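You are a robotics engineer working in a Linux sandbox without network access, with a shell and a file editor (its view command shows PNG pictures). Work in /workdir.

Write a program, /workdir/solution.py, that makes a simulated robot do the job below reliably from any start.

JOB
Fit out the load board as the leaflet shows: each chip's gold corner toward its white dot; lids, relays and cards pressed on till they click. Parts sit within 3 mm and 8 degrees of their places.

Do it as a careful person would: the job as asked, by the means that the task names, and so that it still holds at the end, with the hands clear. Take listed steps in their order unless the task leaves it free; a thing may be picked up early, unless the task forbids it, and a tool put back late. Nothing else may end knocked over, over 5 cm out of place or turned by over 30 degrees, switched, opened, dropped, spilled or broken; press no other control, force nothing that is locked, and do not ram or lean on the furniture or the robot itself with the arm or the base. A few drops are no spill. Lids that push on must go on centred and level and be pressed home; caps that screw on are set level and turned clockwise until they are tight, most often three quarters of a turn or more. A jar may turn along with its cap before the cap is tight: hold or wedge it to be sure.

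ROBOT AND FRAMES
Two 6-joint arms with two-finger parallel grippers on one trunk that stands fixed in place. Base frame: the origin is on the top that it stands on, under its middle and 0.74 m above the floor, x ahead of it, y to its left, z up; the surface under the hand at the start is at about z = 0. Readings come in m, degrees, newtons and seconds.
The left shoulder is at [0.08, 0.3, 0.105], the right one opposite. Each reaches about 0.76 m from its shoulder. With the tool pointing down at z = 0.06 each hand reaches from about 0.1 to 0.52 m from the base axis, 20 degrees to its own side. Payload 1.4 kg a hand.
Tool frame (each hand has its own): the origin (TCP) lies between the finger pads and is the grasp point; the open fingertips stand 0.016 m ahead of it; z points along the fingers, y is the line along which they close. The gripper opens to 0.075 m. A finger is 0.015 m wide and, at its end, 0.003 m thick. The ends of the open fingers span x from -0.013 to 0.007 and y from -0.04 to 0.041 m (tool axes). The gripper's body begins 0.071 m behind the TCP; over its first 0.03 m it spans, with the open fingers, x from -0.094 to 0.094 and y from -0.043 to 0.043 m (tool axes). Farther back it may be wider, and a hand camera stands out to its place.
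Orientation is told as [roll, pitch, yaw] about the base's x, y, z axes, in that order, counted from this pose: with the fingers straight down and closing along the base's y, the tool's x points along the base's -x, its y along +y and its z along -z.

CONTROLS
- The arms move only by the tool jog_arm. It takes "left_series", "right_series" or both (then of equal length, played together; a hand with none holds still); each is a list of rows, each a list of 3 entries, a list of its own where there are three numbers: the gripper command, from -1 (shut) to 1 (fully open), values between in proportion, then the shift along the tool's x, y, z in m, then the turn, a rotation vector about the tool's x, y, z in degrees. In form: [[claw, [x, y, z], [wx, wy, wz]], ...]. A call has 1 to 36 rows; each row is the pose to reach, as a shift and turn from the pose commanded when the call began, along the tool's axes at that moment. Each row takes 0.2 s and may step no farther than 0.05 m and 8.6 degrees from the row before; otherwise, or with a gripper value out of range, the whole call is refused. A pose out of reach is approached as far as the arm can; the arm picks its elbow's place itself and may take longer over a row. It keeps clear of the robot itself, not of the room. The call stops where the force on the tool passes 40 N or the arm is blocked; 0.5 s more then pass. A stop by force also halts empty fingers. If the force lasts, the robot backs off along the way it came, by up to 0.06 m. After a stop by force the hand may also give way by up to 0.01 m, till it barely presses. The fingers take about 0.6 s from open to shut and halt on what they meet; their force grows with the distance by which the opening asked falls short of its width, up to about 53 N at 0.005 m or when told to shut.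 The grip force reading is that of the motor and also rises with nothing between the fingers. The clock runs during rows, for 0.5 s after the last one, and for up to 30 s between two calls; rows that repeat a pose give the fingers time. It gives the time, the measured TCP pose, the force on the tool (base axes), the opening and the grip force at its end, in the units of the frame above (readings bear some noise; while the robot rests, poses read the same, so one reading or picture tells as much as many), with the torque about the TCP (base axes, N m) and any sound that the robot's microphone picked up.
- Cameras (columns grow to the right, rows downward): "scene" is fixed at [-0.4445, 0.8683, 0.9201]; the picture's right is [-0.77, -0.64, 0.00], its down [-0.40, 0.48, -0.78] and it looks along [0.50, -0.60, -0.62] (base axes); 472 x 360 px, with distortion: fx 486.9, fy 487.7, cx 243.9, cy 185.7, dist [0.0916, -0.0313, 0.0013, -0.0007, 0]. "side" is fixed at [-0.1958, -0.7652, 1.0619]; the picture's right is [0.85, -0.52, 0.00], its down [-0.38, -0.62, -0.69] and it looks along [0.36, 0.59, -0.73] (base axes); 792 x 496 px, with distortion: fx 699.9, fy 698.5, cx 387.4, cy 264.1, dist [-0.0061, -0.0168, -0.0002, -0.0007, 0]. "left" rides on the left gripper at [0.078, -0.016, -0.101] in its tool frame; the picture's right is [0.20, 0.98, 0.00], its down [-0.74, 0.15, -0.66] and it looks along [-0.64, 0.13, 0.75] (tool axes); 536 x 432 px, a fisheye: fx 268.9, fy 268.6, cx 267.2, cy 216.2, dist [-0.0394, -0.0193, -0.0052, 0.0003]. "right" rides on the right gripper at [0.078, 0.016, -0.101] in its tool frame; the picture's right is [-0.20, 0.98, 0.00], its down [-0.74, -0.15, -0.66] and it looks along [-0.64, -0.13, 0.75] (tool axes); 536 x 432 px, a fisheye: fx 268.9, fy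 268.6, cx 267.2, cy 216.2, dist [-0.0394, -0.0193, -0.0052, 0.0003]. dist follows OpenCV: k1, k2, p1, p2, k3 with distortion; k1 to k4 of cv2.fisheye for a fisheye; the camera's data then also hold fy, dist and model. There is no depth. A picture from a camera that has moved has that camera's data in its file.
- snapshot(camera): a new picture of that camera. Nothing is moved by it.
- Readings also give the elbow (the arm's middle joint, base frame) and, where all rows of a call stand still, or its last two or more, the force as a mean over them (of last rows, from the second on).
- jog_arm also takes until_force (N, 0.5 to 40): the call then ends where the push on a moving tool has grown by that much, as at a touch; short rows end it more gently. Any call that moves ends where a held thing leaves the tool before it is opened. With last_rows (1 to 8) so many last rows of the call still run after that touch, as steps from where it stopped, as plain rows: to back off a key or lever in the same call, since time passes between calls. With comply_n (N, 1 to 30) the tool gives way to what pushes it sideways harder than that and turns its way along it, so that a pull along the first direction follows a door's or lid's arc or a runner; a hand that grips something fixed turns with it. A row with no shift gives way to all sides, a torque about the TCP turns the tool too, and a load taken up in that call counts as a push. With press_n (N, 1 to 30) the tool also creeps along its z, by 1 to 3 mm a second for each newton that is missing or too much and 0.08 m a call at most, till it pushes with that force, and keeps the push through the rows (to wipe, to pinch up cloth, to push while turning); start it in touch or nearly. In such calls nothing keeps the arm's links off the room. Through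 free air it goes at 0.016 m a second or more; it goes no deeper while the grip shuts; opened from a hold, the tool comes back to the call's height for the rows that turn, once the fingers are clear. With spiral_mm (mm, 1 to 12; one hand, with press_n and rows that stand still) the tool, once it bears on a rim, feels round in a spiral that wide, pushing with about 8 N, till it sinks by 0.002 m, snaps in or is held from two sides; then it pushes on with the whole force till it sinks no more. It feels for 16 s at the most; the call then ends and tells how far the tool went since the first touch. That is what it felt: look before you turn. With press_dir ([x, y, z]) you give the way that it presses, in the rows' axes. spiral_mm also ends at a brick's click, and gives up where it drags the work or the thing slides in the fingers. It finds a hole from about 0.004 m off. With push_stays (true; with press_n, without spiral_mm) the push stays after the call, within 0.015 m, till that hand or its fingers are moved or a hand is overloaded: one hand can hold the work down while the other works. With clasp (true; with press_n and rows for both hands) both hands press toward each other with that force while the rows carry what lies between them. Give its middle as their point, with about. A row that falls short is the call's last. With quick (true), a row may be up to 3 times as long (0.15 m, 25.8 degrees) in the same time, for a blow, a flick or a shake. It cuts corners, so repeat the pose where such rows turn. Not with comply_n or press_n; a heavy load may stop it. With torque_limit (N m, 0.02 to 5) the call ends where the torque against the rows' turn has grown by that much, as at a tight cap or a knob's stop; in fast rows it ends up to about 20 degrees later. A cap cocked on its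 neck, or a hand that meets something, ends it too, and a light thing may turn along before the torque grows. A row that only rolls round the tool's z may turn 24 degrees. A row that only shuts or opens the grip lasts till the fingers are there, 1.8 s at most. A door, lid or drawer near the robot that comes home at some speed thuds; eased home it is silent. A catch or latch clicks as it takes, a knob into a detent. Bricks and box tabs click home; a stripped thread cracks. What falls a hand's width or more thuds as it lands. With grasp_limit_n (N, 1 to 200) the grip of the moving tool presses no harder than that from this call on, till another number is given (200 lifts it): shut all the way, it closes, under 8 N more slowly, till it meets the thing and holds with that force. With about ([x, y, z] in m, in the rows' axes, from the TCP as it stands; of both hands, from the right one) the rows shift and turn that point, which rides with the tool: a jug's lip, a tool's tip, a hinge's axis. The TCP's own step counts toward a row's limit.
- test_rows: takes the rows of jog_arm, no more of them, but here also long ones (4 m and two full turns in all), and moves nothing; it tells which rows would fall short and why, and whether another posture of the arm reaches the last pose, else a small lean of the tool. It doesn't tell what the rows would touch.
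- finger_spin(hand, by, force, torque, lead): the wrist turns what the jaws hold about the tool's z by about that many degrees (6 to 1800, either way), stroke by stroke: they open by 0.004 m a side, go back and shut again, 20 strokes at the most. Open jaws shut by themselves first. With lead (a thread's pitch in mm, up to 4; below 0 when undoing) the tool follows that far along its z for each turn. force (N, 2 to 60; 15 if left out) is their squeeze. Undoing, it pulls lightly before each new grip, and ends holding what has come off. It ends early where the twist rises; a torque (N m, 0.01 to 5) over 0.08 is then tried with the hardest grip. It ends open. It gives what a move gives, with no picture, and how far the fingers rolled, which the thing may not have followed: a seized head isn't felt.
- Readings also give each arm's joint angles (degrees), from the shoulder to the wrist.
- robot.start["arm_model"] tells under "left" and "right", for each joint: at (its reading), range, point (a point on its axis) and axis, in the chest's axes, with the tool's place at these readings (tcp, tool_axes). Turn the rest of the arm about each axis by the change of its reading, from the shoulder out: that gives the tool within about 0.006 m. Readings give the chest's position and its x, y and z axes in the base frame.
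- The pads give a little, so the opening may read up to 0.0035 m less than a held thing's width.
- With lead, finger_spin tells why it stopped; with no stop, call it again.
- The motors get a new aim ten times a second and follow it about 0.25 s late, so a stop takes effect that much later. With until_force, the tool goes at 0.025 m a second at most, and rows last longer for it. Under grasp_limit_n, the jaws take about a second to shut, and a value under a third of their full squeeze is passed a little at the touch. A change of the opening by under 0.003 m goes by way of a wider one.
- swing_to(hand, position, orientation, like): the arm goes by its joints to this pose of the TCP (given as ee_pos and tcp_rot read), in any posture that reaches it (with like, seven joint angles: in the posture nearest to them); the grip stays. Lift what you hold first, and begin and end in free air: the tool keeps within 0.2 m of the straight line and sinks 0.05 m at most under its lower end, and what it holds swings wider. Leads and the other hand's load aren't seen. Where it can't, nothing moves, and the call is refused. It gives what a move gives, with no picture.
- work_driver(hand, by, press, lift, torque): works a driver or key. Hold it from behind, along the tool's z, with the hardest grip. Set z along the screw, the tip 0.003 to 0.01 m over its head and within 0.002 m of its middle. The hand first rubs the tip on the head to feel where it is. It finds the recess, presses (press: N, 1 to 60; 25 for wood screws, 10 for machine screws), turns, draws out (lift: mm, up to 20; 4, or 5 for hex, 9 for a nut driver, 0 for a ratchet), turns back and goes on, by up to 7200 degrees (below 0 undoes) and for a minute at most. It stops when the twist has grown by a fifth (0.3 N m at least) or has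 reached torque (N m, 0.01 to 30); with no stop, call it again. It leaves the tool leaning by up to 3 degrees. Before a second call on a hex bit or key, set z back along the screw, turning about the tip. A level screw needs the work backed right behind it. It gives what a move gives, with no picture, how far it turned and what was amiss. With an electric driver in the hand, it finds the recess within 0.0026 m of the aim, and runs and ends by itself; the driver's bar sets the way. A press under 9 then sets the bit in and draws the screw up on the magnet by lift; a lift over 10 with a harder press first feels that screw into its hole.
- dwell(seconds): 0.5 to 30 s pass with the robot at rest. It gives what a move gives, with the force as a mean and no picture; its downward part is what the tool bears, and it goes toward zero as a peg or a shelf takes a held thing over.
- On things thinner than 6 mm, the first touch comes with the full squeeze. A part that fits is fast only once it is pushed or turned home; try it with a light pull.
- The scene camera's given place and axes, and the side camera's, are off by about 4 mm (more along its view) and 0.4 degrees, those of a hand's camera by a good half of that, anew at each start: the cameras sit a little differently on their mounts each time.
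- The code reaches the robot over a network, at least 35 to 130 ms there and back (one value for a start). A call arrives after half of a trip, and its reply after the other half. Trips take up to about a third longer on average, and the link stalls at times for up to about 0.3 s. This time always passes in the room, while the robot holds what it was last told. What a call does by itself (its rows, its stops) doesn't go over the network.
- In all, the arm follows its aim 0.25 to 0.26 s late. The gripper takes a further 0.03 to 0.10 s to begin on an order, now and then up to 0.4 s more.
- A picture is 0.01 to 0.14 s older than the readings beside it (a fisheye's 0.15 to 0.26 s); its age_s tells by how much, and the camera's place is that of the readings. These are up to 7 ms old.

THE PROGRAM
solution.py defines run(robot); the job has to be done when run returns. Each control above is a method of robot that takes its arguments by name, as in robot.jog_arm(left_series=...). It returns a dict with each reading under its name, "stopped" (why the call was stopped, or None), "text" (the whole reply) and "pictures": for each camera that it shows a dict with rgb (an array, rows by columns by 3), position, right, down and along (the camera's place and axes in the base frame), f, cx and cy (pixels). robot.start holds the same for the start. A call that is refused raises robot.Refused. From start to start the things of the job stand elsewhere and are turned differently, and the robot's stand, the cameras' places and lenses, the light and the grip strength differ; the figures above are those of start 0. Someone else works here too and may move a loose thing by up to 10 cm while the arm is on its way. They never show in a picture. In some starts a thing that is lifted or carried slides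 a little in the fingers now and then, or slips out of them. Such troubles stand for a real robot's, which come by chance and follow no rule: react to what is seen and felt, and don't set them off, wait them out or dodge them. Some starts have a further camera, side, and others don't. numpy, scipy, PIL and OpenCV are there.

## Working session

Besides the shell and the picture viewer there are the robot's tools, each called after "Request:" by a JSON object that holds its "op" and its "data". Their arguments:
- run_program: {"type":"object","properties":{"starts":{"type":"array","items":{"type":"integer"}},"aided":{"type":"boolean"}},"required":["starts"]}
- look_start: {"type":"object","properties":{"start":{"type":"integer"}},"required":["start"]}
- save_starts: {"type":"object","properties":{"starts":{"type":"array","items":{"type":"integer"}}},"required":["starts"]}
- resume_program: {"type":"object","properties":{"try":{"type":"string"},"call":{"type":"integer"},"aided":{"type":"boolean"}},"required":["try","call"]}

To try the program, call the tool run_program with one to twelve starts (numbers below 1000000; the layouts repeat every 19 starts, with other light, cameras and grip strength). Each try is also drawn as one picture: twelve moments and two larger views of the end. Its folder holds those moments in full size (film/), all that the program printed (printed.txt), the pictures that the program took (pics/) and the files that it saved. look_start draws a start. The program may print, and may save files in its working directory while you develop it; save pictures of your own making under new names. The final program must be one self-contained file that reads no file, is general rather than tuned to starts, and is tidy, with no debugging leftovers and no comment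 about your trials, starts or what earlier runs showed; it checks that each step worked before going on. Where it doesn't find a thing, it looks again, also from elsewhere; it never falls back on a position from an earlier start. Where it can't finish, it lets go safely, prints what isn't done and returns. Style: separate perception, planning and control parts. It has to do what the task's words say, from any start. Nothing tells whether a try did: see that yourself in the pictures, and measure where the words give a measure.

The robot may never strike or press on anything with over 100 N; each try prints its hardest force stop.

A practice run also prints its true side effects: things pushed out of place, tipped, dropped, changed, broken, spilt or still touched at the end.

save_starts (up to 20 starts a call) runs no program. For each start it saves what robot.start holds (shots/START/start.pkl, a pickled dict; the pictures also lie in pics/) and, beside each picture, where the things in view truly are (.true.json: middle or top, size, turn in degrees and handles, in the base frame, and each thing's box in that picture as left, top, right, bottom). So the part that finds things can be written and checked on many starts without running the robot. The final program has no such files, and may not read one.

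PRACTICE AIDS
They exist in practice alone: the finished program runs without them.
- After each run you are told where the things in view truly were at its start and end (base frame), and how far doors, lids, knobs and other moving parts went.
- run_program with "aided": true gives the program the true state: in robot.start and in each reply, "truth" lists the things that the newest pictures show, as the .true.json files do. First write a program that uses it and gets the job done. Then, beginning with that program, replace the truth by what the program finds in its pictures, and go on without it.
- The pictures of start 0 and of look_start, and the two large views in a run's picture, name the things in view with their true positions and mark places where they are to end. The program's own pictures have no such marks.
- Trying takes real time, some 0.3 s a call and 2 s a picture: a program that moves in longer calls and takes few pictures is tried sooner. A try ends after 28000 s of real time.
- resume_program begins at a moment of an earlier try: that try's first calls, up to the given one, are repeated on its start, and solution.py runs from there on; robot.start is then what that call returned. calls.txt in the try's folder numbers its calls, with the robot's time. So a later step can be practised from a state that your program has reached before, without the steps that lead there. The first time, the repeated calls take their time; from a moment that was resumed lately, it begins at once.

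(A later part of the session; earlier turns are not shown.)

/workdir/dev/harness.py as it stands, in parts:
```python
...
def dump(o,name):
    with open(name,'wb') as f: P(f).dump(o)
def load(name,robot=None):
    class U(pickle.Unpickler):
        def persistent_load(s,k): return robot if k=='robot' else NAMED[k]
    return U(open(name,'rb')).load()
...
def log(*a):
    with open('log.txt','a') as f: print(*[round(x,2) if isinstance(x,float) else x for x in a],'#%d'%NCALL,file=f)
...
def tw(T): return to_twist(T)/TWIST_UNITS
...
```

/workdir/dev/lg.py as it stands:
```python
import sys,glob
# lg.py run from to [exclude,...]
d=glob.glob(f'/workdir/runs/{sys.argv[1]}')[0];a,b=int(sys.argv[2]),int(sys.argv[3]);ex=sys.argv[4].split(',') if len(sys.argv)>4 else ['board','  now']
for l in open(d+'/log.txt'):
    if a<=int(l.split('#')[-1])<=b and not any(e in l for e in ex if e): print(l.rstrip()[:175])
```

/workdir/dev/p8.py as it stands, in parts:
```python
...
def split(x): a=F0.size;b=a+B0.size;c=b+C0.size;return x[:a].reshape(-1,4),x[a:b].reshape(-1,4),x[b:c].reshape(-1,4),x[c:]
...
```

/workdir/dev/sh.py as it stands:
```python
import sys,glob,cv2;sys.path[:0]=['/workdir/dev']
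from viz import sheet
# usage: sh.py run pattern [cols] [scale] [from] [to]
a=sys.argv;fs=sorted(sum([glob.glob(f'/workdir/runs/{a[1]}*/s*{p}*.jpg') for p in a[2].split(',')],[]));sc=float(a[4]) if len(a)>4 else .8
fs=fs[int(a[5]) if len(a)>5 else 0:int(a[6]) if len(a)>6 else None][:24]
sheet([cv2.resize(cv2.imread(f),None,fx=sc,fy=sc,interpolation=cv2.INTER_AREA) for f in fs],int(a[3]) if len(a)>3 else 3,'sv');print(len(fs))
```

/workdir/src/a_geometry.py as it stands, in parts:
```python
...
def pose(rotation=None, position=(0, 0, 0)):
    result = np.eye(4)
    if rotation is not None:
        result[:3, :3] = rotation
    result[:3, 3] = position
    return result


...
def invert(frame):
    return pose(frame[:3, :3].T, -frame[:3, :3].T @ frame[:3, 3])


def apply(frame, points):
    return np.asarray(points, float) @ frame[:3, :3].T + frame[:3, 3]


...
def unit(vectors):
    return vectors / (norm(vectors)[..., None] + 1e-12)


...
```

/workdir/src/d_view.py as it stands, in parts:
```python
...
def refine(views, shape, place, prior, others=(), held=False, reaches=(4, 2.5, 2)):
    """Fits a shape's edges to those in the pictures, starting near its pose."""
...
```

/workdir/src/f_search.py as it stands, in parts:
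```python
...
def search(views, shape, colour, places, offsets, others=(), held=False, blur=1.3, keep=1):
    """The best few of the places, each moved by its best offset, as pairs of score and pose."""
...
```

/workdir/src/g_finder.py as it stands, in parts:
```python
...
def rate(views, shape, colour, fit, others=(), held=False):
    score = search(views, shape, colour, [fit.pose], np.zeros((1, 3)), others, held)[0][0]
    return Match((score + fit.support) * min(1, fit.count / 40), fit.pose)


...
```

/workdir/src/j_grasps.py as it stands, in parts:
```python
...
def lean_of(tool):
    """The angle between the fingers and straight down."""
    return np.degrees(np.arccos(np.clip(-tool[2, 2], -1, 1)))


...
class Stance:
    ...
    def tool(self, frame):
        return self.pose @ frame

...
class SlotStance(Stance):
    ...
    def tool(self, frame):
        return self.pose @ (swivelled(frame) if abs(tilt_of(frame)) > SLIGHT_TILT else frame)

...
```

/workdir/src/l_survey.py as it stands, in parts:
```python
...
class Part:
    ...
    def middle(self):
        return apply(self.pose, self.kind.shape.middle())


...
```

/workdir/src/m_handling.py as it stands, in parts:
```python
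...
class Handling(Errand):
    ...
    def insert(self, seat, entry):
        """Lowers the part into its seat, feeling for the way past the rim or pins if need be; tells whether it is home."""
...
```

```bash
cd /workdir; cat > dev/rel.py <<'F'
import sys,glob,re
# relay insertion digest
for d in sorted(sum([glob.glob(f'/workdir/runs/{a}*') for a in sys.argv[2:]],[])):
    on=False;last='';down='';h=''
    for l in open(d+'/log.txt'):
        l=re.sub(r'\s+',' ',l.rstrip())
        if "('final" in l or "('stage" in l or 'DRAG' in l:
            on=sys.argv[1] in l and 'final' in l
            if on: print('\n'+d[-11:],re.sub(r' at \[.*?\]','',l)[:60],end=' ')
        elif on:
            v=re.search(r'\[(.*?)\]',l);v=' '.join('%.1f'%float(x) for x in v.group(1).split()[:3]) if v and l.startswith((' now',' in ',' pushed',' spiral',' home',' down',' released')) else ''
            if l.startswith(' down'): print('dn',v,end=' | ')
            if l.startswith(' now'): last=v
            if l.startswith(' in '): print('\n     now',last,'> in',v,end=' ')
            if l.startswith(' pushed'): print('> p',v,end=' ')
            if l.startswith(' spiral'): print('> @',v,end=' ')
            if l.startswith(' home'): print('> h',v,end=' ')
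            if l.startswith(' press'): print('!' if 'True' in l else '.',end='')
            if l.startswith(' released'): print(' rel',v,end=' ')
            if l.startswith('TROUBLE'): print(l[:50],end=' ')
F
python dev/rel.py relay 033_start50 033_start51 033_start56 033_start53 032 | cut -c1-190
```

```text
032_start61 orange relay in K1 left 0.4 ('final', 0, 0, 21, 37) #288 dn 0.8 0.2 0.5 | 
     now -1.0 -0.5 10.1 > in -1.0 -0.3 7.9 > p -1.1 -0.3 7.4 > @ -1.3 -0.2 8.8 
     now 0.2 -0.2 9.1 > in -0.0 0.4 6.2 > p -0.2 0.5 4.2 > h 0.2 -0.2 4.4 .! rel 0.0 -0.8 0.7 
032_start61 white relay in K2 left 0.4 ('final', 0, 0, 21, 37) #329 dn 0.1 0.0 -0.6 | 
     now 0.6 -0.3 10.3 > in -0.3 0.4 5.8 > p -0.5 0.3 4.2 > h -0.3 0.0 4.7 ! rel -0.3 -0.2 2.4 
032_start61 orange relay in K3 left 0.4 ('final', 1, 0, 16, 32) #352 dn 0.1 0.2 -0.0 | 
     now -0.3 0.2 10.7 > in 0.2 0.6 4.7 > h 0.1 0.5 4.4 .! rel -0.2 0.1 -1.1 
032_start61 orange relay in K4 left 5.1 ('final', 45, 45, 16, 32) #390 dn -0.1 -0.7 0.9 | 
     now -0.3 -0.4 10.5 > in -0.1 1.5 4.8 > h -0.1 1.9 4.4 ..! rel -0.1 0.9 -0.8 
033_start50 orange relay in K1 left 0.4 ('final', 0, 0, 21, 37) #272 dn 0.4 0.1 0.5 | 
     now 0.0 -0.3 10.5 > in 0.7 -0.0 5.2 > h 0.7 -0.0 4.7 ! rel 0.6 -0.1 1.2 
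033_start50 white relay in K2 left 0.4 ('final', 1, 0, 21, 37) #294 dn -0.4 0.5 0.4 | 
     now -0.2 -0.2 10.2 > in -0.2 -0.1 6.1 > p -0.2 0.2 5.3 > @ -0.9 -0.2 3.3 > h -0.4 -0.2 2.8  rel -0.7 -0.1 3.0 
033_start50 orange relay in K3 left 1.2 ('final', 22, 23, 16, 32) #317 dn 1.1 0.2 1.1 | 
     now -0.0 -0.0 10.5 > in -0.0 -0.2 6.2 > p -0.5 -0.2 4.0 > h -0.5 -0.5 4.1 .......> @ -0.5 -0.6 2.7 > h -0.2 -0.5 2.5 .......
     now -0.6 1.4 10.0 > in -0.6 1.2 6.8 > p -0.8 1.4 4.8 > h -0.8 1.2 4.9 .......> @ -1.1 1.0 5.3 > h -0.8 1.4 5.0 ....... rel -0.8 1.6 5.3 !
033_start50 orange relay in K4 right 1.8 ('final', 23, 23, 16, 32) #406 dn 0.8 1.5 -0.5 | 
     now -0.7 0.1 10.8 > in -0.6 0.1 6.2 > p -0.3 -0.5 4.7 > h -0.6 0.2 5.4 ..! rel -0.7 -0.2 0.2 
033_start51 orange relay in K1 right 0.4 ('final', 0, 0, 21, 37) #299 dn -0.5 -0.3 -0.7 | 
     now 0.2 -0.2 9.9 > in 0.0 1.0 5.1 > h 0.3 0.7 4.8 .! rel 0.0 0.2 0.5 
033_start51 white relay in K2 right 0.4 ('final', 1, 0, 16, 32) #331 TROUBLE Lost('the white relay is not where it was  
033_start51 white relay in K2 right 0.5 ('final', 8, 8, 21, 37) #367 dn 0.2 -0.5 0.2 | TROUBLE Stopped('the part has turned in the finger 
033_start51 white relay in K2 right 0.4 ('final', 0, 0, 16, 32) #389 
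033_start51 white relay in K2 right 0.4 ('final', 0, 0, 16, 32) #392 
033_start51 white relay in K2 right 0.5 ('final', 8, 8, 16, 32) #415 dn 0.2 -0.1 -0.6 | 
     now 0.3 -0.1 9.5 > in -0.7 0.1 6.3 > p -0.8 0.3 5.7 > @ -0.0 1.8 6.5 > h 0.9 1.6 6.0 .......
     now 0.3 0.1 10.9 > in 0.0 -0.1 6.6 > p -0.1 0.4 5.9 > @ 1.0 1.7 7.1 
     now -0.4 -0.1 11.0 > in 0.5 0.7 7.2 > p 0.2 1.4 6.7 > @ 1.3 2.7 7.7 TROUBLE Stopped('the part does not go in') [([330, 
033_start51 white relay in K2 left 0.8 ('final', 15, 15, 21, 37) #482 dn 0.9 -1.0 1.6 | TROUBLE Stopped('the part has turned in the finger 
033_start51 white relay in K2 right 0.6 ('final', 8, 8, 16, 32) #507 
033_start51 white relay in K2 left 0.6 ('final', 8, 8, 16, 32) #526 dn 0.8 -0.4 1.1 | TROUBLE Stopped('the part has turned in the finger 
033_start51 orange relay in K3 right 1.8 ('final', 23, 23, 21, 37) #547 dn 0.9 -0.2 1.6 | 
     now 0.9 0.8 10.6 > in 1.6 0.4 4.6 > h 1.2 0.8 4.3 ......> @ 1.7 0.2 2.3 > h 1.7 0.8 2.1 ......
     now 0.2 0.3 10.9 > in 1.4 0.8 5.1 > h 1.4 0.8 4.9 ......> @ 2.0 -0.4 2.5 > h 1.6 0.2 2.0 ...... rel 1.0 1.1 2.1 !
033_start51 orange relay in K4 right 0.4 ('final', 0, 0, 21, 37) #641 dn -0.3 -1.2 0.1 | 
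     now -0.3 -0.1 9.7 > in -0.1 0.6 4.9 > h 0.1 0.1 4.4 .! rel -0.3 -0.0 0.6 
033_start51 white relay in K2 right 0.6 ('final', 8, 8, 16, 32) #844 dn 0.1 -1.2 -0.9 | 
     now -0.3 0.5 9.2 > in 1.6 0.5 5.5 > p 1.0 1.0 4.5 > h 1.1 0.6 5.1 .......> @ 0.3 -1.1 6.5 > h 0.7 0.2 5.4 .......
     now 0.0 -0.2 9.2 > in -0.2 0.3 2.4 > h 0.2 0.2 2.3 .......> @ -0.3 -0.9 2.8 > h 0.1 -0.2 2.5 ....... rel -0.4 -1.2 2.3 ..............
033_start53 orange relay in K1 left 0.5 ('final', 0, 0, 21, 37) #275 dn 0.8 -0.3 1.4 | 
     now -0.3 -0.2 9.7 > in -0.2 -0.2 7.0 > p -0.1 -0.3 5.4 > @ -0.7 -0.5 2.6 > h -0.0 0.1 2.8  rel -0.2 0.3 2.7 
033_start53 white relay in K2 left 2.0 ('final', 31, 30, 21, 37) #298 dn -0.0 -0.7 0.1 | 
     now -0.2 0.2 10.6 > in -0.3 0.1 6.3 > p -0.7 0.9 2.6 > h -0.3 0.5 2.8  rel -0.5 0.4 2.8 
033_start53 orange relay in K3 left 0.8 ('final', 15, 15, 21, 37) #319 dn 1.2 0.2 1.2 | 
     now 0.0 -0.5 9.6 > in 0.1 1.0 5.3 > p -0.1 1.3 4.2 > h -0.2 0.5 4.1 .! rel -0.2 0.8 0.3 
033_start53 orange relay in K4 right 1.2 ('final', 22, 23, 21, 37) #349 dn -0.0 -0.6 0.5 | 
     now -0.5 0.4 11.3 > in 1.2 0.4 5.1 > h 1.3 0.4 4.8 ..! rel 0.8 -0.2 -0.4 
033_start56 orange relay in K1 right 0.5 ('final', 0, 0, 21, 37) #284 dn -0.1 -0.6 1.3 | 
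     now -0.2 -0.3 7.2 > in 0.3 0.2 5.5 > p 0.0 -0.2 2.9 > h 0.3 0.1 3.8 ..! rel 0.2 -0.4 -0.2 
033_start56 white relay in K2 right 0.4 ('final', 1, 0, 21, 37) #308 dn 0.6 0.3 -0.3 | 
     now -0.2 -0.1 7.0 > in 0.0 0.1 5.5 > p -0.1 -0.2 3.5 > h 0.0 -0.2 3.7 ..! rel 0.1 -0.5 -0.9 
033_start56 orange relay in K3 right 0.4 ('final', 0, 0, 16, 32) #332 dn -2.2 1.0 -0.6 | 
     now 0.6 1.2 10.3 > in 0.5 -0.3 5.0 > h 0.3 0.1 3.9 .! rel 0.0 0.5 0.2 
033_start56 orange relay in K4 right 0.5 ('final', 8, 8, 16, 32) #357 dn 0.4 -0.2 -0.5 | 
     now -0.1 -0.1 10.3 > in 0.2 -0.2 9.7 > p -0.1 0.1 8.8 > @ 1.0 0.3 10.6 
     now -1.0 -0.8 11.5 > in -0.6 -0.9 10.5 > p -0.3 -0.7 9.8 > @ 0.5 -0.1 11.6 
     now 0.1 0.2 11.5 > in 0.2 0.3 10.7 > p 0.2 0.7 9.9 > @ 0.2 1.2 12.0 TROUBLE Stopped('the part does not go in') [([330, 
033_start56 orange relay in K4 right 0.7 ('final', 8, 8, 21, 37) #417 dn 0.9 0.2 2.4 | 
     now -0.1 0.4 11.1 > in 0.0 0.9 5.2 > h 0.2 0.6 5.0 .! rel 0.1 -0.1 0.6 
```

```bash
cd /workdir; python dev/lg.py 033_start56 357 425 'board fit,  now' | head -70; ls runs/033_start56 | grep -n relay | tail -22
```

```text
 SEAT orange relay in K3 2.3 [-0.09 -0.7   1.06 -0.24 -0.15  0.28] #357
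 TRUTH [ 7.  7. -0.] -90.0 1 [0.015, 0.044] #357
CK 12 call 357 t 611.0 cpu 99 #357
orange relay in K4 at [ 519. -314.   14.] right 0.5 ('final', 8, 8, 16, 32) #357
 inspect 2.59 [-0.73 -0.4   0.62 -0.57  0.82 -0.72] #360
 down [ 0.38 -0.19 -0.51  0.    0.08  0.07] #361
 closed 15.1 [0.48 0.03 0.48 0.   0.08 0.07] #362
  held 2.02 0 [ 2.32  0.39 -1.54  0.08  0.43  0.23] #365
  board [-0.79 -0.55 -0.3  -0.25  0.02 -0.14] #365
  held 1.99 0 [ 0.43  0.14 -0.47  0.01  0.29  0.1 ] #369
  board [ 0.23 -0.17  0.08  0.04  0.09 -0.08] #369
  in [ 0.18 -0.23  9.71] 8.0 [2.1, 2.1, 9.6] #372
  pushed [-0.1   0.08  8.82] [2.1, 1.6, 11.7] #373
  spiral [ 1.03  0.32 10.63] [-0.3, 0.1, 1.0] #376
  held 1.95 0 [ 0.44  0.11 -0.83 -0.01  0.    0.11] #379
  board [-0.03 -0.17 -0.01  0.07 -0.04  0.04] #379
  held 1.92 0 [ 0.04  0.04 -0.07 -0.06 -0.04  0.06] #383
  board [-0.14  0.26 -0.34 -0.14 -0.01 -0.01] #383
  in [-0.61 -0.93 10.48] 8.0 [0.4, 1.1, 9.7] #387
  pushed [-0.35 -0.69  9.8 ] [-0.3, -0.2, 12.7] #388
  spiral [ 0.48 -0.1  11.63] [2.2, 0.2, 0.9] #391
  held 2.02 0 [-0.01 -0.05  0.07  0.   -0.04  0.04] #394
  board [ 0.2  -0.5   0.53  0.14  0.09  0.08] #394
  held 1.95 0 [ 0.06  0.04 -0.19 -0.05 -0.08  0.06] #397
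  board [-0.01  0.23 -0.49 -0.05  0.04 -0.08] #397
  in [ 0.23  0.32 10.69] 8.0 [1.8, 1.0, 10.9] #401
  pushed [0.19 0.65 9.92] [0.1, 0.5, 12.9] #402
  spiral [ 0.23  1.24 11.96] [0.9, -1.1, 0.7] #405
TROUBLE Stopped('the part does not go in') [([330, -44, 29], -90.0, 1), ([330, 32, 29], 90.0, 0), ([330, -79, 37], 91.0, 1)] #407
  held 1.92 0 [ 0.29  0.05  1.45 -0.05 -0.64 -0.03] #411
 set down [ 0.32  1.08  3.08  0.28 -0.19  0.05] [-0.54  0.99  3.08] #414
orange relay in K4 at [399.  17.  15.] right 0.7 ('final', 8, 8, 21, 37) #417
 inspect 2.58 [ 0.63 -2.66 -0.9  -0.11 -0.76  0.46] #420
 down [ 0.89  0.25  2.36  0.02  0.2  -0.1 ] #423
 closed 20.1 [ 1.76  0.19  1.57  0.03  0.4  -0.05] #424
54:s048_inspect_white_relay.jpg
55:s049_seat_white_relay.jpg
56:s050_seat_white_relay.jpg
57:s051_done_white_relay.jpg
58:s052_inspect_orange_relay.jpg
59:s053_seat_orange_relay.jpg
60:s054_seat_orange_relay.jpg
61:s055_done_orange_relay.jpg
62:s056_inspect_orange_relay.jpg
63:s057_seat_orange_relay.jpg
64:s058_seat_orange_relay.jpg
65:s059_seat_orange_relay.jpg
66:s060_seat_orange_relay.jpg
67:s061_seat_orange_relay.jpg
68:s062_seat_orange_relay.jpg
69:s063_stage_orange_relay.jpg
70:s064_inspect_orange_relay.jpg
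71:s065_seat_orange_relay.jpg
72:s066_seat_orange_relay.jpg
73:s067_seat_orange_relay.jpg
74:s068_seat_orange_relay.jpg
75:s069_done_orange_relay.jpg
```

```bash
cd /workdir; cat src/f_search.py; cat > dev/h8.py <<'F'
import sys;sys.path.insert(0,'/workdir/dev')
from harness import *
import re
builtins.log=lambda *a:None
rows=[]
for d in sorted(glob.glob('/workdir/runs/02[78]*')+glob.glob('/workdir/runs/03[23]*')):
    run=os.path.basename(d);fresh=False
    for l in open(d+'/log.txt'):
        if l.startswith(' closed'): fresh=True
        if l.startswith('  held') and fresh:
            fresh=False;n=int(l.split('#')[-1]);f=f'/workdir/ck/keep/{run}_{n:04d}_held.pkl'
            if not os.path.exists(f): continue
            kind,view,place=load(f)
            if kind in CARDS: continue
            pads=view.tool@pose(position=PAD_MIDDLE);mid=apply(place,kind.shape.middle())
            ray=unit(mid-view.eye);y=view.tool[:3,1];ray=unit(ray-y*(ray@y));perp=np.cross(y,ray)
            p=place
            for _ in range(4):
                fit=refine([view],kind.shape,p,Prior(p,pads,(1.5,.3,1.5,.4,.8,.4)),(),held=True);p=fit.pose
            q=rate([view],kind.shape,kind.colour,fit,(),True).quality
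            s=apply(p,kind.shape.middle())-mid
            rows.append((kind.name,round(view.opening/5)*5,run,n,q,s@ray,s@perp,s@y,(tw(invert(pads)@p@invert(place)@pads))[4],place[2,2],lean_of(view.tool)))
pickle.dump(rows,open('/tmp/h8.pkl','wb'))
import collections
G=collections.defaultdict(list)
for r in rows: G[r[0],r[1]].append(r[4:])
for k,v in sorted(G.items()):
    v=np.array(v);med=np.median(v,0);print(k,len(v),'q %.2f'%med[0],'ray %.2f±%.2f perp %.2f±%.2f y %.2f±%.2f pitch %.2f±%.2f'%tuple(x for i in (1,2,3,4) for x in (med[i],1.48*np.median(abs(v[:,i]-med[i])))),'max ray',np.sort(abs(v[:,1]))[-3:].round(1),'max perp',np.sort(abs(v[:,2]))[-3:].round(1))
F
python dev/h8.py
```

```text
from e_calibration import *


# ======================================================================================================================
# Perception: colours, and the search for a shape of a given colour
# ======================================================================================================================

TABLE_RGB = np.array([100.0, 126.0, 155.0])

# Ranges of log(B / R), log(G * G / (R * B)) and brightness, in a picture balanced so that the table shows as above.
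COLOURS = {
    "table": ((0.31, 0.66), (-0.14, 0.20), (0.42, 1.6)),
    "green": ((-0.10, 0.95), (0.22, 3.0), (0.2, 1.6)),
    "tan": ((-0.64, -0.06), (-0.18, 0.38), (0.5, 2.0)),
    "blue": ((0.70, 3.0), (-0.55, 0.12), (0.3, 2.0)),
    "black": ((-0.25, 0.38), (-0.35, 0.22), (-1.0, 0.55)),
    "white": ((-0.18, 0.27), (-0.22, 0.14), (0.5, 3.0)),
    "grey": ((0.02, 0.31), (-0.22, 0.10), (0.42, 1.3)),
    "orange": ((-3.0, -0.62), (-0.48, 0.42), (0.3, 3.0)),
    "yellow": ((-3.0, -0.45), (0.42, 3.0), (0.4, 3.0)),
    "gold": ((-3.0, -0.35), (-0.55, 3.0), (0.5, 3.0)),
    "brass": ((-3.0, -0.35), (-0.55, 3.0), (0.2, 3.0)),
    "red": ((-3.0, -0.25), (-3.0, -0.45), (0.2, 3.0)),
}
COLOUR_SOFTNESS = (0.10, 0.12, 0.12)


def table_colour(view):
    """The colour that the table has in this picture, or None if too little of it shows."""
    spots = lattice(np.arange(-450, 451, 15), np.arange(-450, 451, 15), [0]) + (*view.eye[:2], 0)
    colours = lookup(view.rgb, view.project(spots[view.shows(spots)])) + 4.0
    blueness = np.log(colours[:, 2] / colours[:, 0])
    bluish = (blueness > 0.22) & (blueness < 0.8) & (colours[:, 2] > 1.05 * colours[:, 1]) & (colours[:, 2] > 70)
    return np.median(colours[bluish], 0) if bluish.sum() > 60 else None


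def likeness(view, colour, rgb):
    """How well pixels of the view go with a named colour, from 0 to 1."""
    balanced = (rgb + np.float32(4)) * (TABLE_RGB / view.table_colour).astype(np.float32)
    red, green, blue = np.moveaxis(np.log(balanced), -1, 0)
    measures = (blue - red, 2 * green - red - blue, balanced.max(-1) / np.float32(TABLE_RGB.max()))
    return np.max([np.prod([np.clip(np.minimum(measure - low, high - measure) / softness + 0.5, 0, 1)
                            for measure, (low, high), softness in zip(measures, COLOURS[name], COLOUR_SOFTNESS)], 0)
                   for name in colour.split(" or ")], 0)


def evidence(view, colour, middle, radius, blur):
    """Colour likeness and gradient tensor in a window round a point, and the window's corner."""
    half = int(1.15 * radius / view.pixel_size(middle)) + 10
    corner = np.clip(view.project(middle).astype(int) - half, 0, np.array(view.rgb.shape[1::-1]) - 8)
    window = view.rgb[corner[1]:corner[1] + 2 * half, corner[0]:corner[0] + 2 * half]
    smooth = cv2.GaussianBlur(window.astype(np.float32), (0, 0), 0.6 * blur)
    across, down = cv2.Sobel(smooth, -1, 1, 0) / 8, cv2.Sobel(smooth, -1, 0, 1) / 8
    tensor = np.dstack([(across * across).mean(2), (across * down).mean(2), (down * down).mean(2)])
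    return cv2.GaussianBlur(likeness(view, colour, smooth), (0, 0), 0.5 * blur), tensor, corner


def match_scores(view, shape, colour, places, offsets, others=(), held=False, blur=1.3):
    """How well the shape fits the picture at each place, moved by each offset, and how much of it is in sight."""
    middle = apply(places[0], shape.middle())
    moves = (view.project(middle + offsets) - view.project(middle))[:, None]
    like, tensor, corner = evidence(view, colour, middle, shape.radius() + norm(offsets).max() + 6, blur)
    scores, counts = np.zeros((len(places), len(offsets))), np.zeros(len(places))
    for index, place in enumerate(places):
        points, tangents, _ = visible_edges(view, shape, place, others, held)
        if len(points) < 12:
            continue
        points, tangents = points[::1 + len(points) // 130], tangents[::1 + len(points) // 130]
        eye = apply(invert(place), view.eye)
        aside = unit(np.cross(tangents, points - eye)) * 1.4 * blur * view.pixel_size(middle)
        ahead, behind = (shape.blocks(eye, points + side * aside, np.inf, 0.0) for side in (1, -1))
        outline = ahead != behind
        if outline.sum() < 6:
            continue
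        inward = (aside * np.where(ahead, 1, -1)[:, None])[outline]
        pairs = np.stack([points[outline] + inward, points[outline] - inward], 1)
        if len(shape.inlays):
            shown = in_sight(view, shape, place, shape.inlays.reshape(-1, 3), others, held).reshape(-1, 2).all(1)
            pairs = np.concatenate([pairs, shape.inlays[shown]])
        inside, outside = (lookup(like, view.project(apply(place, pairs[:, side])) - corner + moves) for side in (0, 1))
        pixels, normals = image_normals(view, place, points, tangents)
        xx, xy, yy = np.moveaxis(lookup(tensor, pixels - corner + moves), -1, 0)
        across = np.maximum(0, xx * normals[:, 0] ** 2 + 2 * xy * normals.prod(1) + yy * normals[:, 1] ** 2)
        across, along = np.sqrt(across), np.sqrt(np.maximum(0, xx + yy - across))
        sharpness = (np.maximum(0, across - along) / (across + 2)).mean(1)
        scores[index] = inside.mean(1) - 0.7 * outside.mean(1) + sharpness
        counts[index] = len(points)
    return scores, counts


def search(views, shape, colour, places, offsets, others=(), held=False, blur=1.3, keep=1):
    """The best few of the places, each moved by its best offset, as pairs of score and pose."""
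    scores, counts = zip(*[match_scores(view, shape, colour, places, offsets, others, held, blur) for view in views])
    shares = np.minimum(np.array(counts), 40)[..., None]
    scores = (np.array(scores) * shares).sum(0) / np.maximum(shares.sum(0), 20)
    return [(scores[index].max(), pose(position=offsets[scores[index].argmax()]) @ places[index])
            for index in np.argsort(-scores.max(1))[:keep]]


def flat_offsets(reach, step):
    offsets = lattice(np.arange(-reach, reach + 0.01, step), np.arange(-reach, reach + 0.01, step), [0])
    return offsets[norm(offsets) <= 1.1 * reach]


def turned_about(place, point, turn):
    """The pose turned, in the world's axes, about a point."""
    return pose(position=point) @ turn @ pose(position=-np.asarray(point)) @ place
('chip', 25) 47 q 2.13 ray 0.69±1.00 perp -0.13±0.66 y 0.03±0.22 pitch -0.13±0.48 max ray [1.8 2.  2.2] max perp [1.4 1.7 2.1]
('chip nest', 55) 43 q 2.20 ray -0.39±0.60 perp -0.15±0.57 y 0.02±0.08 pitch -0.33±0.31 max ray [1.6 1.9 2. ] max perp [1.3 1.6 1.7]
('contact block', 40) 11 q 2.10 ray -0.07±0.23 perp -0.25±0.67 y -0.11±0.07 pitch 0.11±0.21 max ray [0.4 0.5 1. ] max perp [0.7 0.7 1.1]
('contact block', 55) 29 q 2.25 ray -0.32±0.44 perp -0.26±0.54 y -0.01±0.10 pitch -0.41±0.32 max ray [0.8 1.3 1.5] max perp [1.1 1.3 2.3]
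('heat sink', 30) 41 q 1.96 ray -0.29±0.90 perp -0.21±0.40 y 0.04±0.15 pitch 0.32±0.38 max ray [1.7 1.8 2. ] max perp [1.3 1.3 1.3]
('orange relay', 15) 29 q 2.03 ray -0.75±1.20 perp -0.31±0.85 y -0.04±0.39 pitch -0.08±1.53 max ray [4.1 4.1 4.7] max perp [1.2 1.2 1.4]
('orange relay', 20) 41 q 2.35 ray -0.31±0.67 perp -0.14±0.51 y -0.02±0.22 pitch -0.75±0.63 max ray [1.9 3.  5.1] max perp [0.8 1.2 1.3]
('socket lid', 40) 17 q 2.12 ray -0.14±0.65 perp -0.28±0.72 y -0.09±0.12 pitch -0.17±0.27 max ray [1.3 1.4 6. ] max perp [1.2 1.2 2.1]
('socket lid', 55) 27 q 2.10 ray 0.02±0.59 perp -0.19±0.50 y 0.07±0.09 pitch -0.45±0.56 max ray [1.2 1.6 1.6] max perp [1.3 1.7 1.8]
('white relay', 15) 7 q 1.62 ray 0.59±0.27 perp -0.06±0.62 y 0.03±0.45 pitch -0.36±2.16 max ray [1.3 2.1 2.5] max perp [0.5 0.9 1. ]
('white relay', 20) 52 q 1.57 ray 0.36±1.94 perp -0.15±0.44 y -0.11±0.24 pitch 0.61±1.78 max ray [4.3 4.3 5.4] max perp [1.1 1.2 1.5]
```

```bash
cd /workdir; python dev/lg.py 033_start51 321 420 'board,  now,held,down,closed' | cut -c1-150 | head -40;  python dev/sh.py 033_start51 'white' 5 0.56 0 15
```

```text
 SEAT orange relay in K1 2.32 [-0.76  0.12  1.35  0.63  0.67  0.18] #321
 TRUTH [ 3. -1. -0.] -90.0 1 [0.014, 0.044] #321
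CK 10 call 321 t 617.2 cpu 119 #321
white relay in K2 at [ 105. -380.   15.] right 1.1 DRAG [ 56.29 -32.5    0.  ] #321
 inspect 2.05 [ 0.94  0.58  0.25  0.63 -0.46 -0.71] #324
 touched [ 0.92 -0.07 -0.53 -0.15 -0.22 -0.15] [-0.4, -0.5, 5.8] #326
 dragged 29.83 2.0 [ 25.91 -14.79  -5.64] [ 56.29 -32.5    0.  ] [-0.2, -1.2, 0.1] #327
 dragged 58.52 2.0 [ 50.87 -28.93  -5.91] [ 56.29 -32.5    0.  ] [-1.9, 0.6, -0.9] #328
 dragged 81.43 2.0 [ 70.94 -39.99  -5.58] [ 56.29 -32.5    0.  ] [-2.3, 1.9, -0.6] #329
white relay in K2 at [ 175. -421.   15.] right 0.4 ('final', 1, 0, 16, 32) #331
 inspect 0.08 [-8.45  8.   -0.05 -0.1  -0.11 -8.09] #334
TROUBLE Lost('the white relay is not where it was seen') [([121, -391, 8], 57.0, 90)] #334
 find white relay [(2.12, [127.0, -394.0, 9.0], 0.01)] #338
white relay in K2 at [ 127. -394.    9.] right 1.8 ('stage [281. 111.   8.]', 15, 0, 21, 37) #338
 inspect 1.72 [-2.92 -0.25  2.61 -1.73  0.58 -0.58] #341
white relay in K2 at [292.  99.   8.] right 5.2 ('stage [220. 100.   0.]', 45, 45, 21, 37) #353
 inspect 1.97 [-0.78  0.82 -7.05  1.    1.79  0.43] #356
white relay in K2 at [220. 101.  15.] right 0.5 ('final', 8, 8, 21, 37) #367
 inspect 2.21 [-2.32 -0.88 -0.45  0.59 -1.6  -2.55] #371
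TROUBLE Stopped('the part has turned in the fingers') [([333, -57, 43], -90.0, 167)] #380
white relay in K2 at [160.  16.  15.] right 0.4 ('final', 0, 0, 16, 32) #389
 inspect 2.07 [ 14.46   4.02   0.41  -0.02   0.24 -89.69] #392
white relay in K2 at [147.  24.  15.] right 0.4 ('final', 0, 0, 16, 32) #392
 inspect 1.78 [  24.34   -0.69    7.37  127.37    0.37 -127.16] #395
white relay in K2 at [154.  30.   8.] left 0.4 ('stage [303. 111.   8.]', 0, 0, 21, 37) #395
 inspect 1.9 [-0.76 17.09 18.42 90.5  -0.2  -0.04] #400
white relay in K2 at [153.  26.   9.] left 5.0 ('stage [220. 100.   0.]', 45, 45, 21, 37) #400
 inspect 2.05 [-0.19  0.33 -1.41  0.22  1.55  0.11] #403
white relay in K2 at [221. 101.  15.] right 0.5 ('final', 8, 8, 16, 32) #415
15
```

View /workdir/v/sv.png

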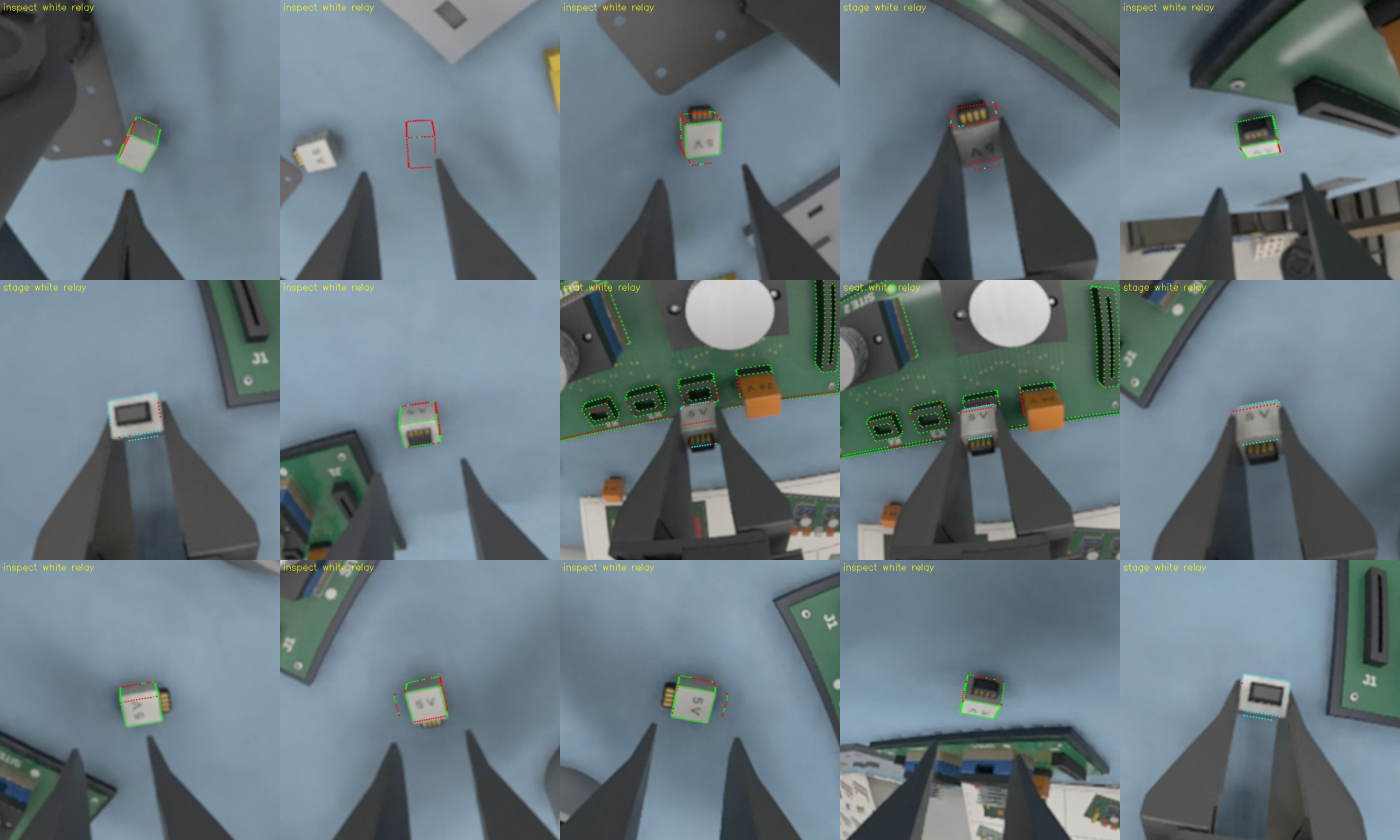

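```bash
cd /workdir; python dev/lg.py 033_start49 533 632 'board,  now,held,down,closed,dragged,touched' | cut -c1-150 | head -40;  python dev/sh.py 033_start49 'white' 5 0.56 9 24
```

```text
white relay in K2 at [ 172. -103.    8.] right 5.2 ('stage [ 172. -104.    0.]', 45, 45, 21, 37) #541
white relay in K2 at [ 172. -103.    8.] left 5.5 ('stage [ 172. -104.    0.]', 45, 45, 21, 37) #546
 inspect 0.57 [-0.89  7.71 -9.   -7.39  0.33  0.03] #551
TROUBLE Lost('the white relay is not where it was seen') [([180, -153, 8], -164.0, 90)] #551
 find white relay [(1.79, [327.0, -106.0, 27.0], 0.99)] #555
white relay in K2 at [ 327. -106.   27.] right 0.4 ('final', 6, 8, 21, 37) #555
 inspect 1.3 [  15.55    3.54   25.17 -161.6    77.74   -8.76] #560
TROUBLE Lost('the white relay is not where it was seen') [([180, -153, 8], -164.0, 90)] #560
 find white relay [(1.81, [407.0, -214.0, 11.0], -0.06)] #564
white relay in K2 at [ 407. -214.   11.] right 2.4 DRAG [ 0. 65.  0.] #564
 inspect 1.89 [-1.65  3.46 -1.22 -0.48  0.4  -2.37] #567
white relay in K2 at [ 407. -144.   15.] left 1.2 ('stage [304. 133.  10.]', 27, 15, 16, 32) #575
 inspect 0.22 [-10.71  -3.74   6.19  -2.9    7.66  -0.65] #580
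TROUBLE Lost('the white relay is not where it was seen') [([180, -153, 8], -164.0, 90)] #580
 find white relay [(1.83, [406.0, -209.0, 24.0], -0.84)] #584
white relay in K2 at [ 406. -209.   24.] right 6.5 ('stage [ 172. -119.   10.]', 30, 45, 16, 32) #584
 inspect 1.91 [ -2.92  14.15  34.71  31.02 131.25 -92.85] #589
white relay in K2 at [ 410. -214.   11.] right 1.8 DRAG [ 0. 65.  0.] #589
 inspect 1.85 [ 3.07 -0.15 -0.    0.15 -0.43 -0.  ] #592
white relay in K2 at [ 407. -148.   10.] left 5.5 ('stage [304. 148.   0.]', 45, 45, 16, 32) #601
 inspect 0.56 [ -1.27  -0.27 -13.89  -0.11   3.72  -0.42] #606
TROUBLE Lost('the white relay is not where it was seen') [([180, -153, 8], -164.0, 90)] #606
 find white relay [(1.85, [404.0, -273.0, 17.0], 0.95)] #610
white relay in K2 at [ 404. -273.   17.] right 1.1 ('final', 17, 8, 16, 32) #610
 inspect 1.76 [  20.5     8.53   -9.11   63.8    17.94 -149.82] #615
white relay in K2 at [ 408. -259.    7.] right 2.1 DRAG [ 0. 95.  0.] #615
 inspect 1.93 [-0.23 -1.34 -1.39 -3.74  4.66  0.25] #618
 TRUTH [-161. -146.  -22.] -164.0 90 [0.0, 0.016] #629
CK 11 call 629 t 1400.7 cpu 525 #629
orange relay in K3 at [ 454. -166.   15.] right 0.4 ('final', 0, 0, 16, 32) #629
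 inspect 2.31 [-0.56  1.09 -0.46  0.11  0.36 -0.31] #632
15
```

View /workdir/v/sv.png

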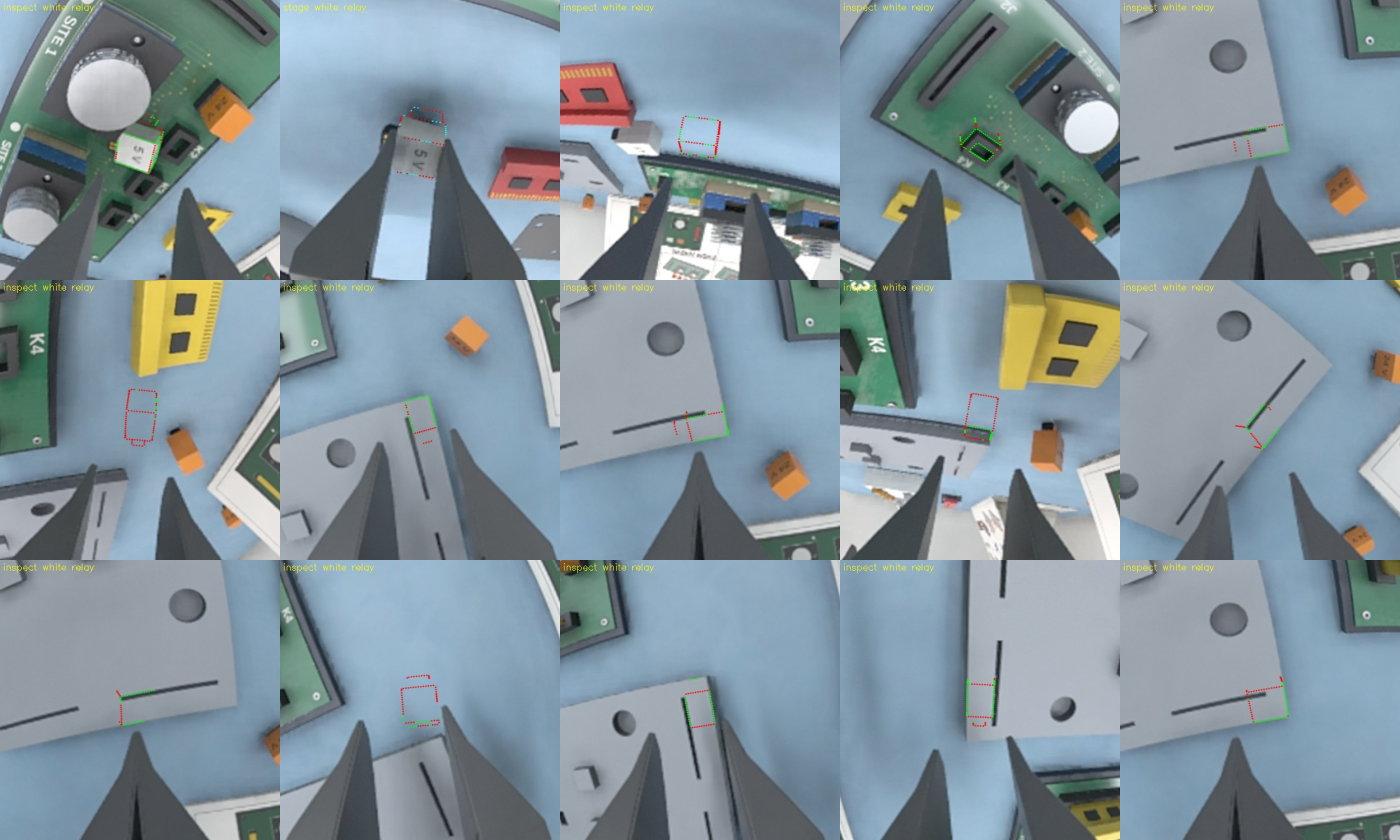

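```bash
cd /workdir; python dev/lg.py 033_start49 688 812 'board fit,  now,dragged,touched' | cut -c1-150 | head -60; echo; python dev/lg.py 033_start51 660 815 'board,  now,dragged,touched,down,closed,loosened' | cut -c1-150 | head -60
```

```text
 SEAT orange relay in K4 2.3 [-0.3  -0.21  1.91  0.74  0.39 -0.23] #688
 TRUTH [-11.   1.   0.] 90.0 0 [0.016, 0.045] #688
CK 13 call 688 t 1495.8 cpu 531 #688
red card in J1 at [ 142. -182.    5.] right 0.7 ('stage [172. -55.   1.]', 1, 0, 56, 72) #688
 inspect 2.66 [ 0.33  0.24 -0.06  1.63 -0.52 -0.45] #691
 down [-0.52 -0.46 -0.37 -0.1   0.   -0.29] #693
 closed 54.6 [-0.63  0.37 -0.13 -0.29 -0.2  -0.48] #694
  held 2.66 0 [ 0.7  -0.06 -0.33 -0.02  0.46  0.18] #697
 set down [-0.16  1.21  1.07 -0.09 -0.12 -0.15] [0.16 0.9  1.34] #700
red card in J1 at [172. -31.   4.] left 6.9 ('final', 45, 38, 56, 72) #703
 inspect 2.06 [ 0.48  1.47  3.87 -0.91 -1.07  0.25] #707
 down [ 1.63 -0.81  0.62  0.05 -0.16 -0.24] #710
 closed 54.7 [ 1.42 -0.49  0.96  0.15 -0.25 -0.23] #711
  wall 1.34 [  0.  130.5 -14.3] #712
  held 2.16 0 [ 1.03 -0.    0.45 -0.17 -0.06  0.27] #714
  board [ 0.63  1.27 -0.33  0.09 -0.14  0.21] #714
  loosened [-1.23 12.07  5.03] 55.3 6.4 #716
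  swung [-1.47  4.51  1.27] 55.6 6.2 #717
  held 2.01 0 [ -0.62  -0.     4.43   0.05 -38.86  -0.22] #721
  tilt -38.86 [-0.03  3.47 51.29] true [([287, 117, 38], 89.0, 8)] #721
  wall inf None #721
TROUBLE Stopped('there is no room to stand the card up') [([287, 117, 38], 89.0, 8)] #721
  held 2.14 0 [-1.13 -0.    1.89  0.2   0.13 -0.32] #725
 set down [ 2.69  7.25  5.64  0.31  0.01 -0.  ] [-2.69 -0.34  9.18] #728
TROUBLE again Stopped('the spot is taken') #728
  held 2.27 0 [ 0.79 -0.    0.06 -0.09 -0.1   0.15] #732
 set down [ 1.44  6.84  5.99  0.17  0.28 -0.02] [-0.88  1.15  9.09] #734
TROUBLE again Stopped('the spot is taken') #734
red card in J1 at [170. -28.  36.] left 2.0 ('final', 50, 0, 56, 72) #738
 inspect 1.94 [-17.01 -30.09  -0.53  18.99  14.63  -1.1 ] #741
red card in J1 at [194. -20.   5.] right 2.6 ('stage [156.  36.   1.]', 15, 0, 56, 72) #741
 inspect 2.61 [  8.44   2.79  10.9   13.21 -15.     4.32] #746
red card in J1 at [197. -10.   5.] left 1.2 DRAG [-17.5   30.31   0.  ] #746
 inspect 2.47 [-0.29 -1.03  0.37 -1.38  0.57  0.98] #751
red card in J1 at [176.  27.   5.] left 0.7 ('stage [304. 125.   1.]', 1, 0, 56, 72) #759
 inspect 2.55 [-8.35  0.22 -4.23 -0.16  1.53 -0.35] #762
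red card in J1 at [178.  18.   5.] left 0.7 ('stage [304. 125.   1.]', 2, 0, 56, 72) #762
 inspect 2.56 [ 0.63  0.47 -1.14 -0.03 -0.25 -0.02] #765
 down [ 1.2  -1.17  1.14  0.15  0.04 -0.11] #768
 closed 54.9 [ 1.37 -0.44  0.56  0.24  0.25  0.18] #769
  held 2.32 0 [ 0.86 -0.05 -0.67  0.    0.53 -0.15] #772
 set down [ 0.93  0.26  1.87 -0.12  0.21  0.16] [-0.93  1.82  0.51] #774
red card in J1 at [303. 150.   4.] left 3.1 ('final', 22, 60, 56, 72) #777
 inspect 2.57 [ 0.04 -1.66  0.28 -2.92 -0.04  1.32] #780
 down [-0.5   0.16  1.14 -0.    0.02 -0.07] #783
 closed 54.9 [-0.2  -0.55  0.93  0.3  -0.08 -0.08] #784
  wall 1.15 [ 66.65  90.   -14.3 ] #785
  held 2.5 0 [ 0.47 -0.04 -0.46 -0.05  0.32  0.17] #787
  board [ 0.74 -0.01  0.26 -0.09  0.3   0.05] #787
  loosened [6.86 1.36 0.53] 55.7 6.0 #789
  swung [3.51 0.27 1.79] 55.8 6.2 #790
  held 2.46 0 [-1.87 -0.02  1.75 -0.04  9.53 -0.14] #794
  tilt -9.53 [ 0.06 -1.57 45.7 ] true [([365, 66, 40], 0.0, 9)] #794
  held 2.38 0 [ 0.75 -0.08 -1.07  0.09 -0.38 -0.07] #796
  board [-0.88 -0.29 -0.26 -0.05 -0.09 -0.16] #796
  held 2.32 0 [ 0.18 -0.06 -0.22 -0.06 -0.14 -0.02] #800
  board [ 1.03  0.88 -0.08  0.02  0.09  0.29] #800
  in [ 0.3  -0.34  7.77] 10.0 [1.0, -0.5, 7.4] #801
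  pushed [-0.05 -0.18  6.18] [0.5, -1.7, 10.3] #802
  home [ 0.05 -0.37  6.29] [1.0, -2.0, 10.2] #803

  home [0.11 0.09 4.4 ] [0.1, -0.4, 5.5] #660
   press [ 326.42 -131.15   44.08] [0.9, 0.5, 8.4] False #661
   press [ 326.37 -131.37   41.91] [-1.8, -1.1, 9.6] True #662
  released [-0.31 -0.03  0.63] True #665
 SEAT orange relay in K4 2.3 [-1.97  0.7   2.16  0.68  1.84  0.55] #666
 TRUTH [ 3. -1. -0.] -90.0 1 [0.014, 0.044] #666
CK 13 call 666 t 1377.6 cpu 227 #666
red card in J1 at [ 467. -373.    4.] right 4.0 ('final', 29, 52, 56, 72) #666
 inspect 2.31 [-0.65  1.65  1.26  0.02 -0.41  0.51] #669
  wall 0.61 [  -0.   -113.95    0.  ] #674
  held 1.96 0 [-0.34 -0.04 -0.47  0.1  -0.52 -0.03] #676
  swung [-0.13  3.07  3.16] 55.9 4.4 #679
  held 1.98 0 [  3.05   0.    -0.32  -0.03 -24.29   0.02] #683
  tilt -24.29 [-0.04  0.99 44.52] true [([290, -190, 69], -90.0, 20)] #683
  wall 0.1 [  -0.   -113.95    0.  ] #683
  held 1.99 0 [ 0.03  0.   -0.05  0.03 -0.25 -0.06] #685
  swung [-1.49 -1.62  3.12] 55.8 4.7 #688
  held 2.12 0 [ 2.22  0.08 -0.92 -0.03 -7.14 -0.05] #692
  tilt -7.14 [ 0.04  1.85 43.44] true [([288, -198, 62], -90.0, 5)] #692
TROUBLE Stopped('no clear way') [([288, -198, 62], -90.0, 5)] #692
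  held 1.7 0 [-0.43 -0.14  0.75  0.16 -0.71  0.12] #696
red card in J1 at [400. -41.   4.] right 6.0 ('final', 30, 52, 56, 72) #702
 inspect 2.24 [  1.73   2.76 -13.18  -1.13  -0.64   0.51] #705
red card in J1 at [401. -28.   5.] right 5.8 ('final', 29, 52, 56, 72) #705
 inspect 2.26 [-0.41 -0.09  1.31 -0.49 -0.45  0.2 ] #708
  wall 0.62 [  -0.   -113.95    0.  ] #712
  held 1.96 0 [-0.15  0.01 -0.8  -0.25 -1.03  0.32] #714
  swung [-2.04 -1.41  3.44] 55.6 5.0 #717
  held 1.97 0 [  5.01  -0.08   0.48   0.22 -10.37  -0.42] #721
  tilt -10.37 [-0.05  3.1  45.64] true [([287, -199, 62], -90.0, 10)] #721
TROUBLE Stopped('no clear way') [([287, -199, 62], -90.0, 10)] #721
  held 1.65 0 [-0.42 -0.1   0.57 -0.01 -0.84  0.13] #725
red card in J1 at [399. -42.   4.] right 6.0 ('final', 30, 52, 56, 72) #730
 inspect 2.18 [  0.21   3.33 -14.91  -1.08  -0.01   0.44] #733
red card in J1 at [400. -27.   5.] right 5.8 ('final', 29, 52, 56, 72) #733
 inspect 2.24 [ 0.13 -0.75  0.54 -0.47 -0.21  0.08] #736
  wall 0.62 [  -0.   -113.95    0.  ] #741
  held 2.03 0 [ 2.61  0.03 -4.1  -0.13 -1.22  0.12] #743
  swung [-1.7  -1.05  2.73] 55.9 5.0 #746
  held 2.04 0 [ 1.24  0.08  3.05  0.03 -7.11 -0.22] #750
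  tilt -7.11 [ 0.1   1.88 45.72] true [([289, -197, 64], -90.0, 5)] #750
TROUBLE Stopped('no clear way') [([289, -197, 64], -90.0, 5)] #750
  held 1.72 0 [-0.59 -0.22  0.85  0.16 -0.81  0.16] #754
red card in J1 at [399. -43.   4.] left 2.5 ('stage [144. -12.   1.]', 15, 15, 56, 72) #759
 inspect 2.62 [  0.3    3.78 -10.94   1.08   0.25  -0.29] #764
red card in J1 at [400. -31.   6.] left 2.4 ('stage [144. -12.   1.]', 14, 15, 56, 72) #764
 inspect 2.59 [ 0.16  0.49 -0.16 -0.03  0.    0.06] #767
  held 2.47 0 [-0.76  0.01  0.56 -0.2  -0.15  0.41] #774
red card in J1 at [160.   4.   4.] left 3.8 ('final', 15, 68, 56, 72) #779
 inspect 2.41 [-0.58 -0.27 -0.88 -0.86  0.16  0.96] #782
  wall 1.51 [ 66.65  90.   -14.3 ] #787
  held 2.45 0 [ 0.48 -0.01 -0.7  -0.04  0.32  0.  ] #789
  swung [2.45 0.24 2.84] 55.9 4.7 #792
  held 2.39 0 [-1.27  0.05  1.28 -0.12  7.14 -0.01] #796
  tilt -7.14 [-0.03 -1.93 45.75] true [([366, 15, 45], 0.0, 7)] #796
  held 2.27 0 [ 0.44 -0.1  -0.91  0.1   0.4  -0.1 ] #798
  held 2.21 0 [ 0.1  -0.   -0.34  0.01 -0.64 -0.15] #802
  in [ 0.2 -0.   7.7] 10.0 [3.0, -3.7, 6.5] #803
  pushed [0.01 0.34 6.81] [2.3, -1.6, 8.9] #804
  home [-0.08  0.08  6.81] [0.0, 0.4, 7.1] #805
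```

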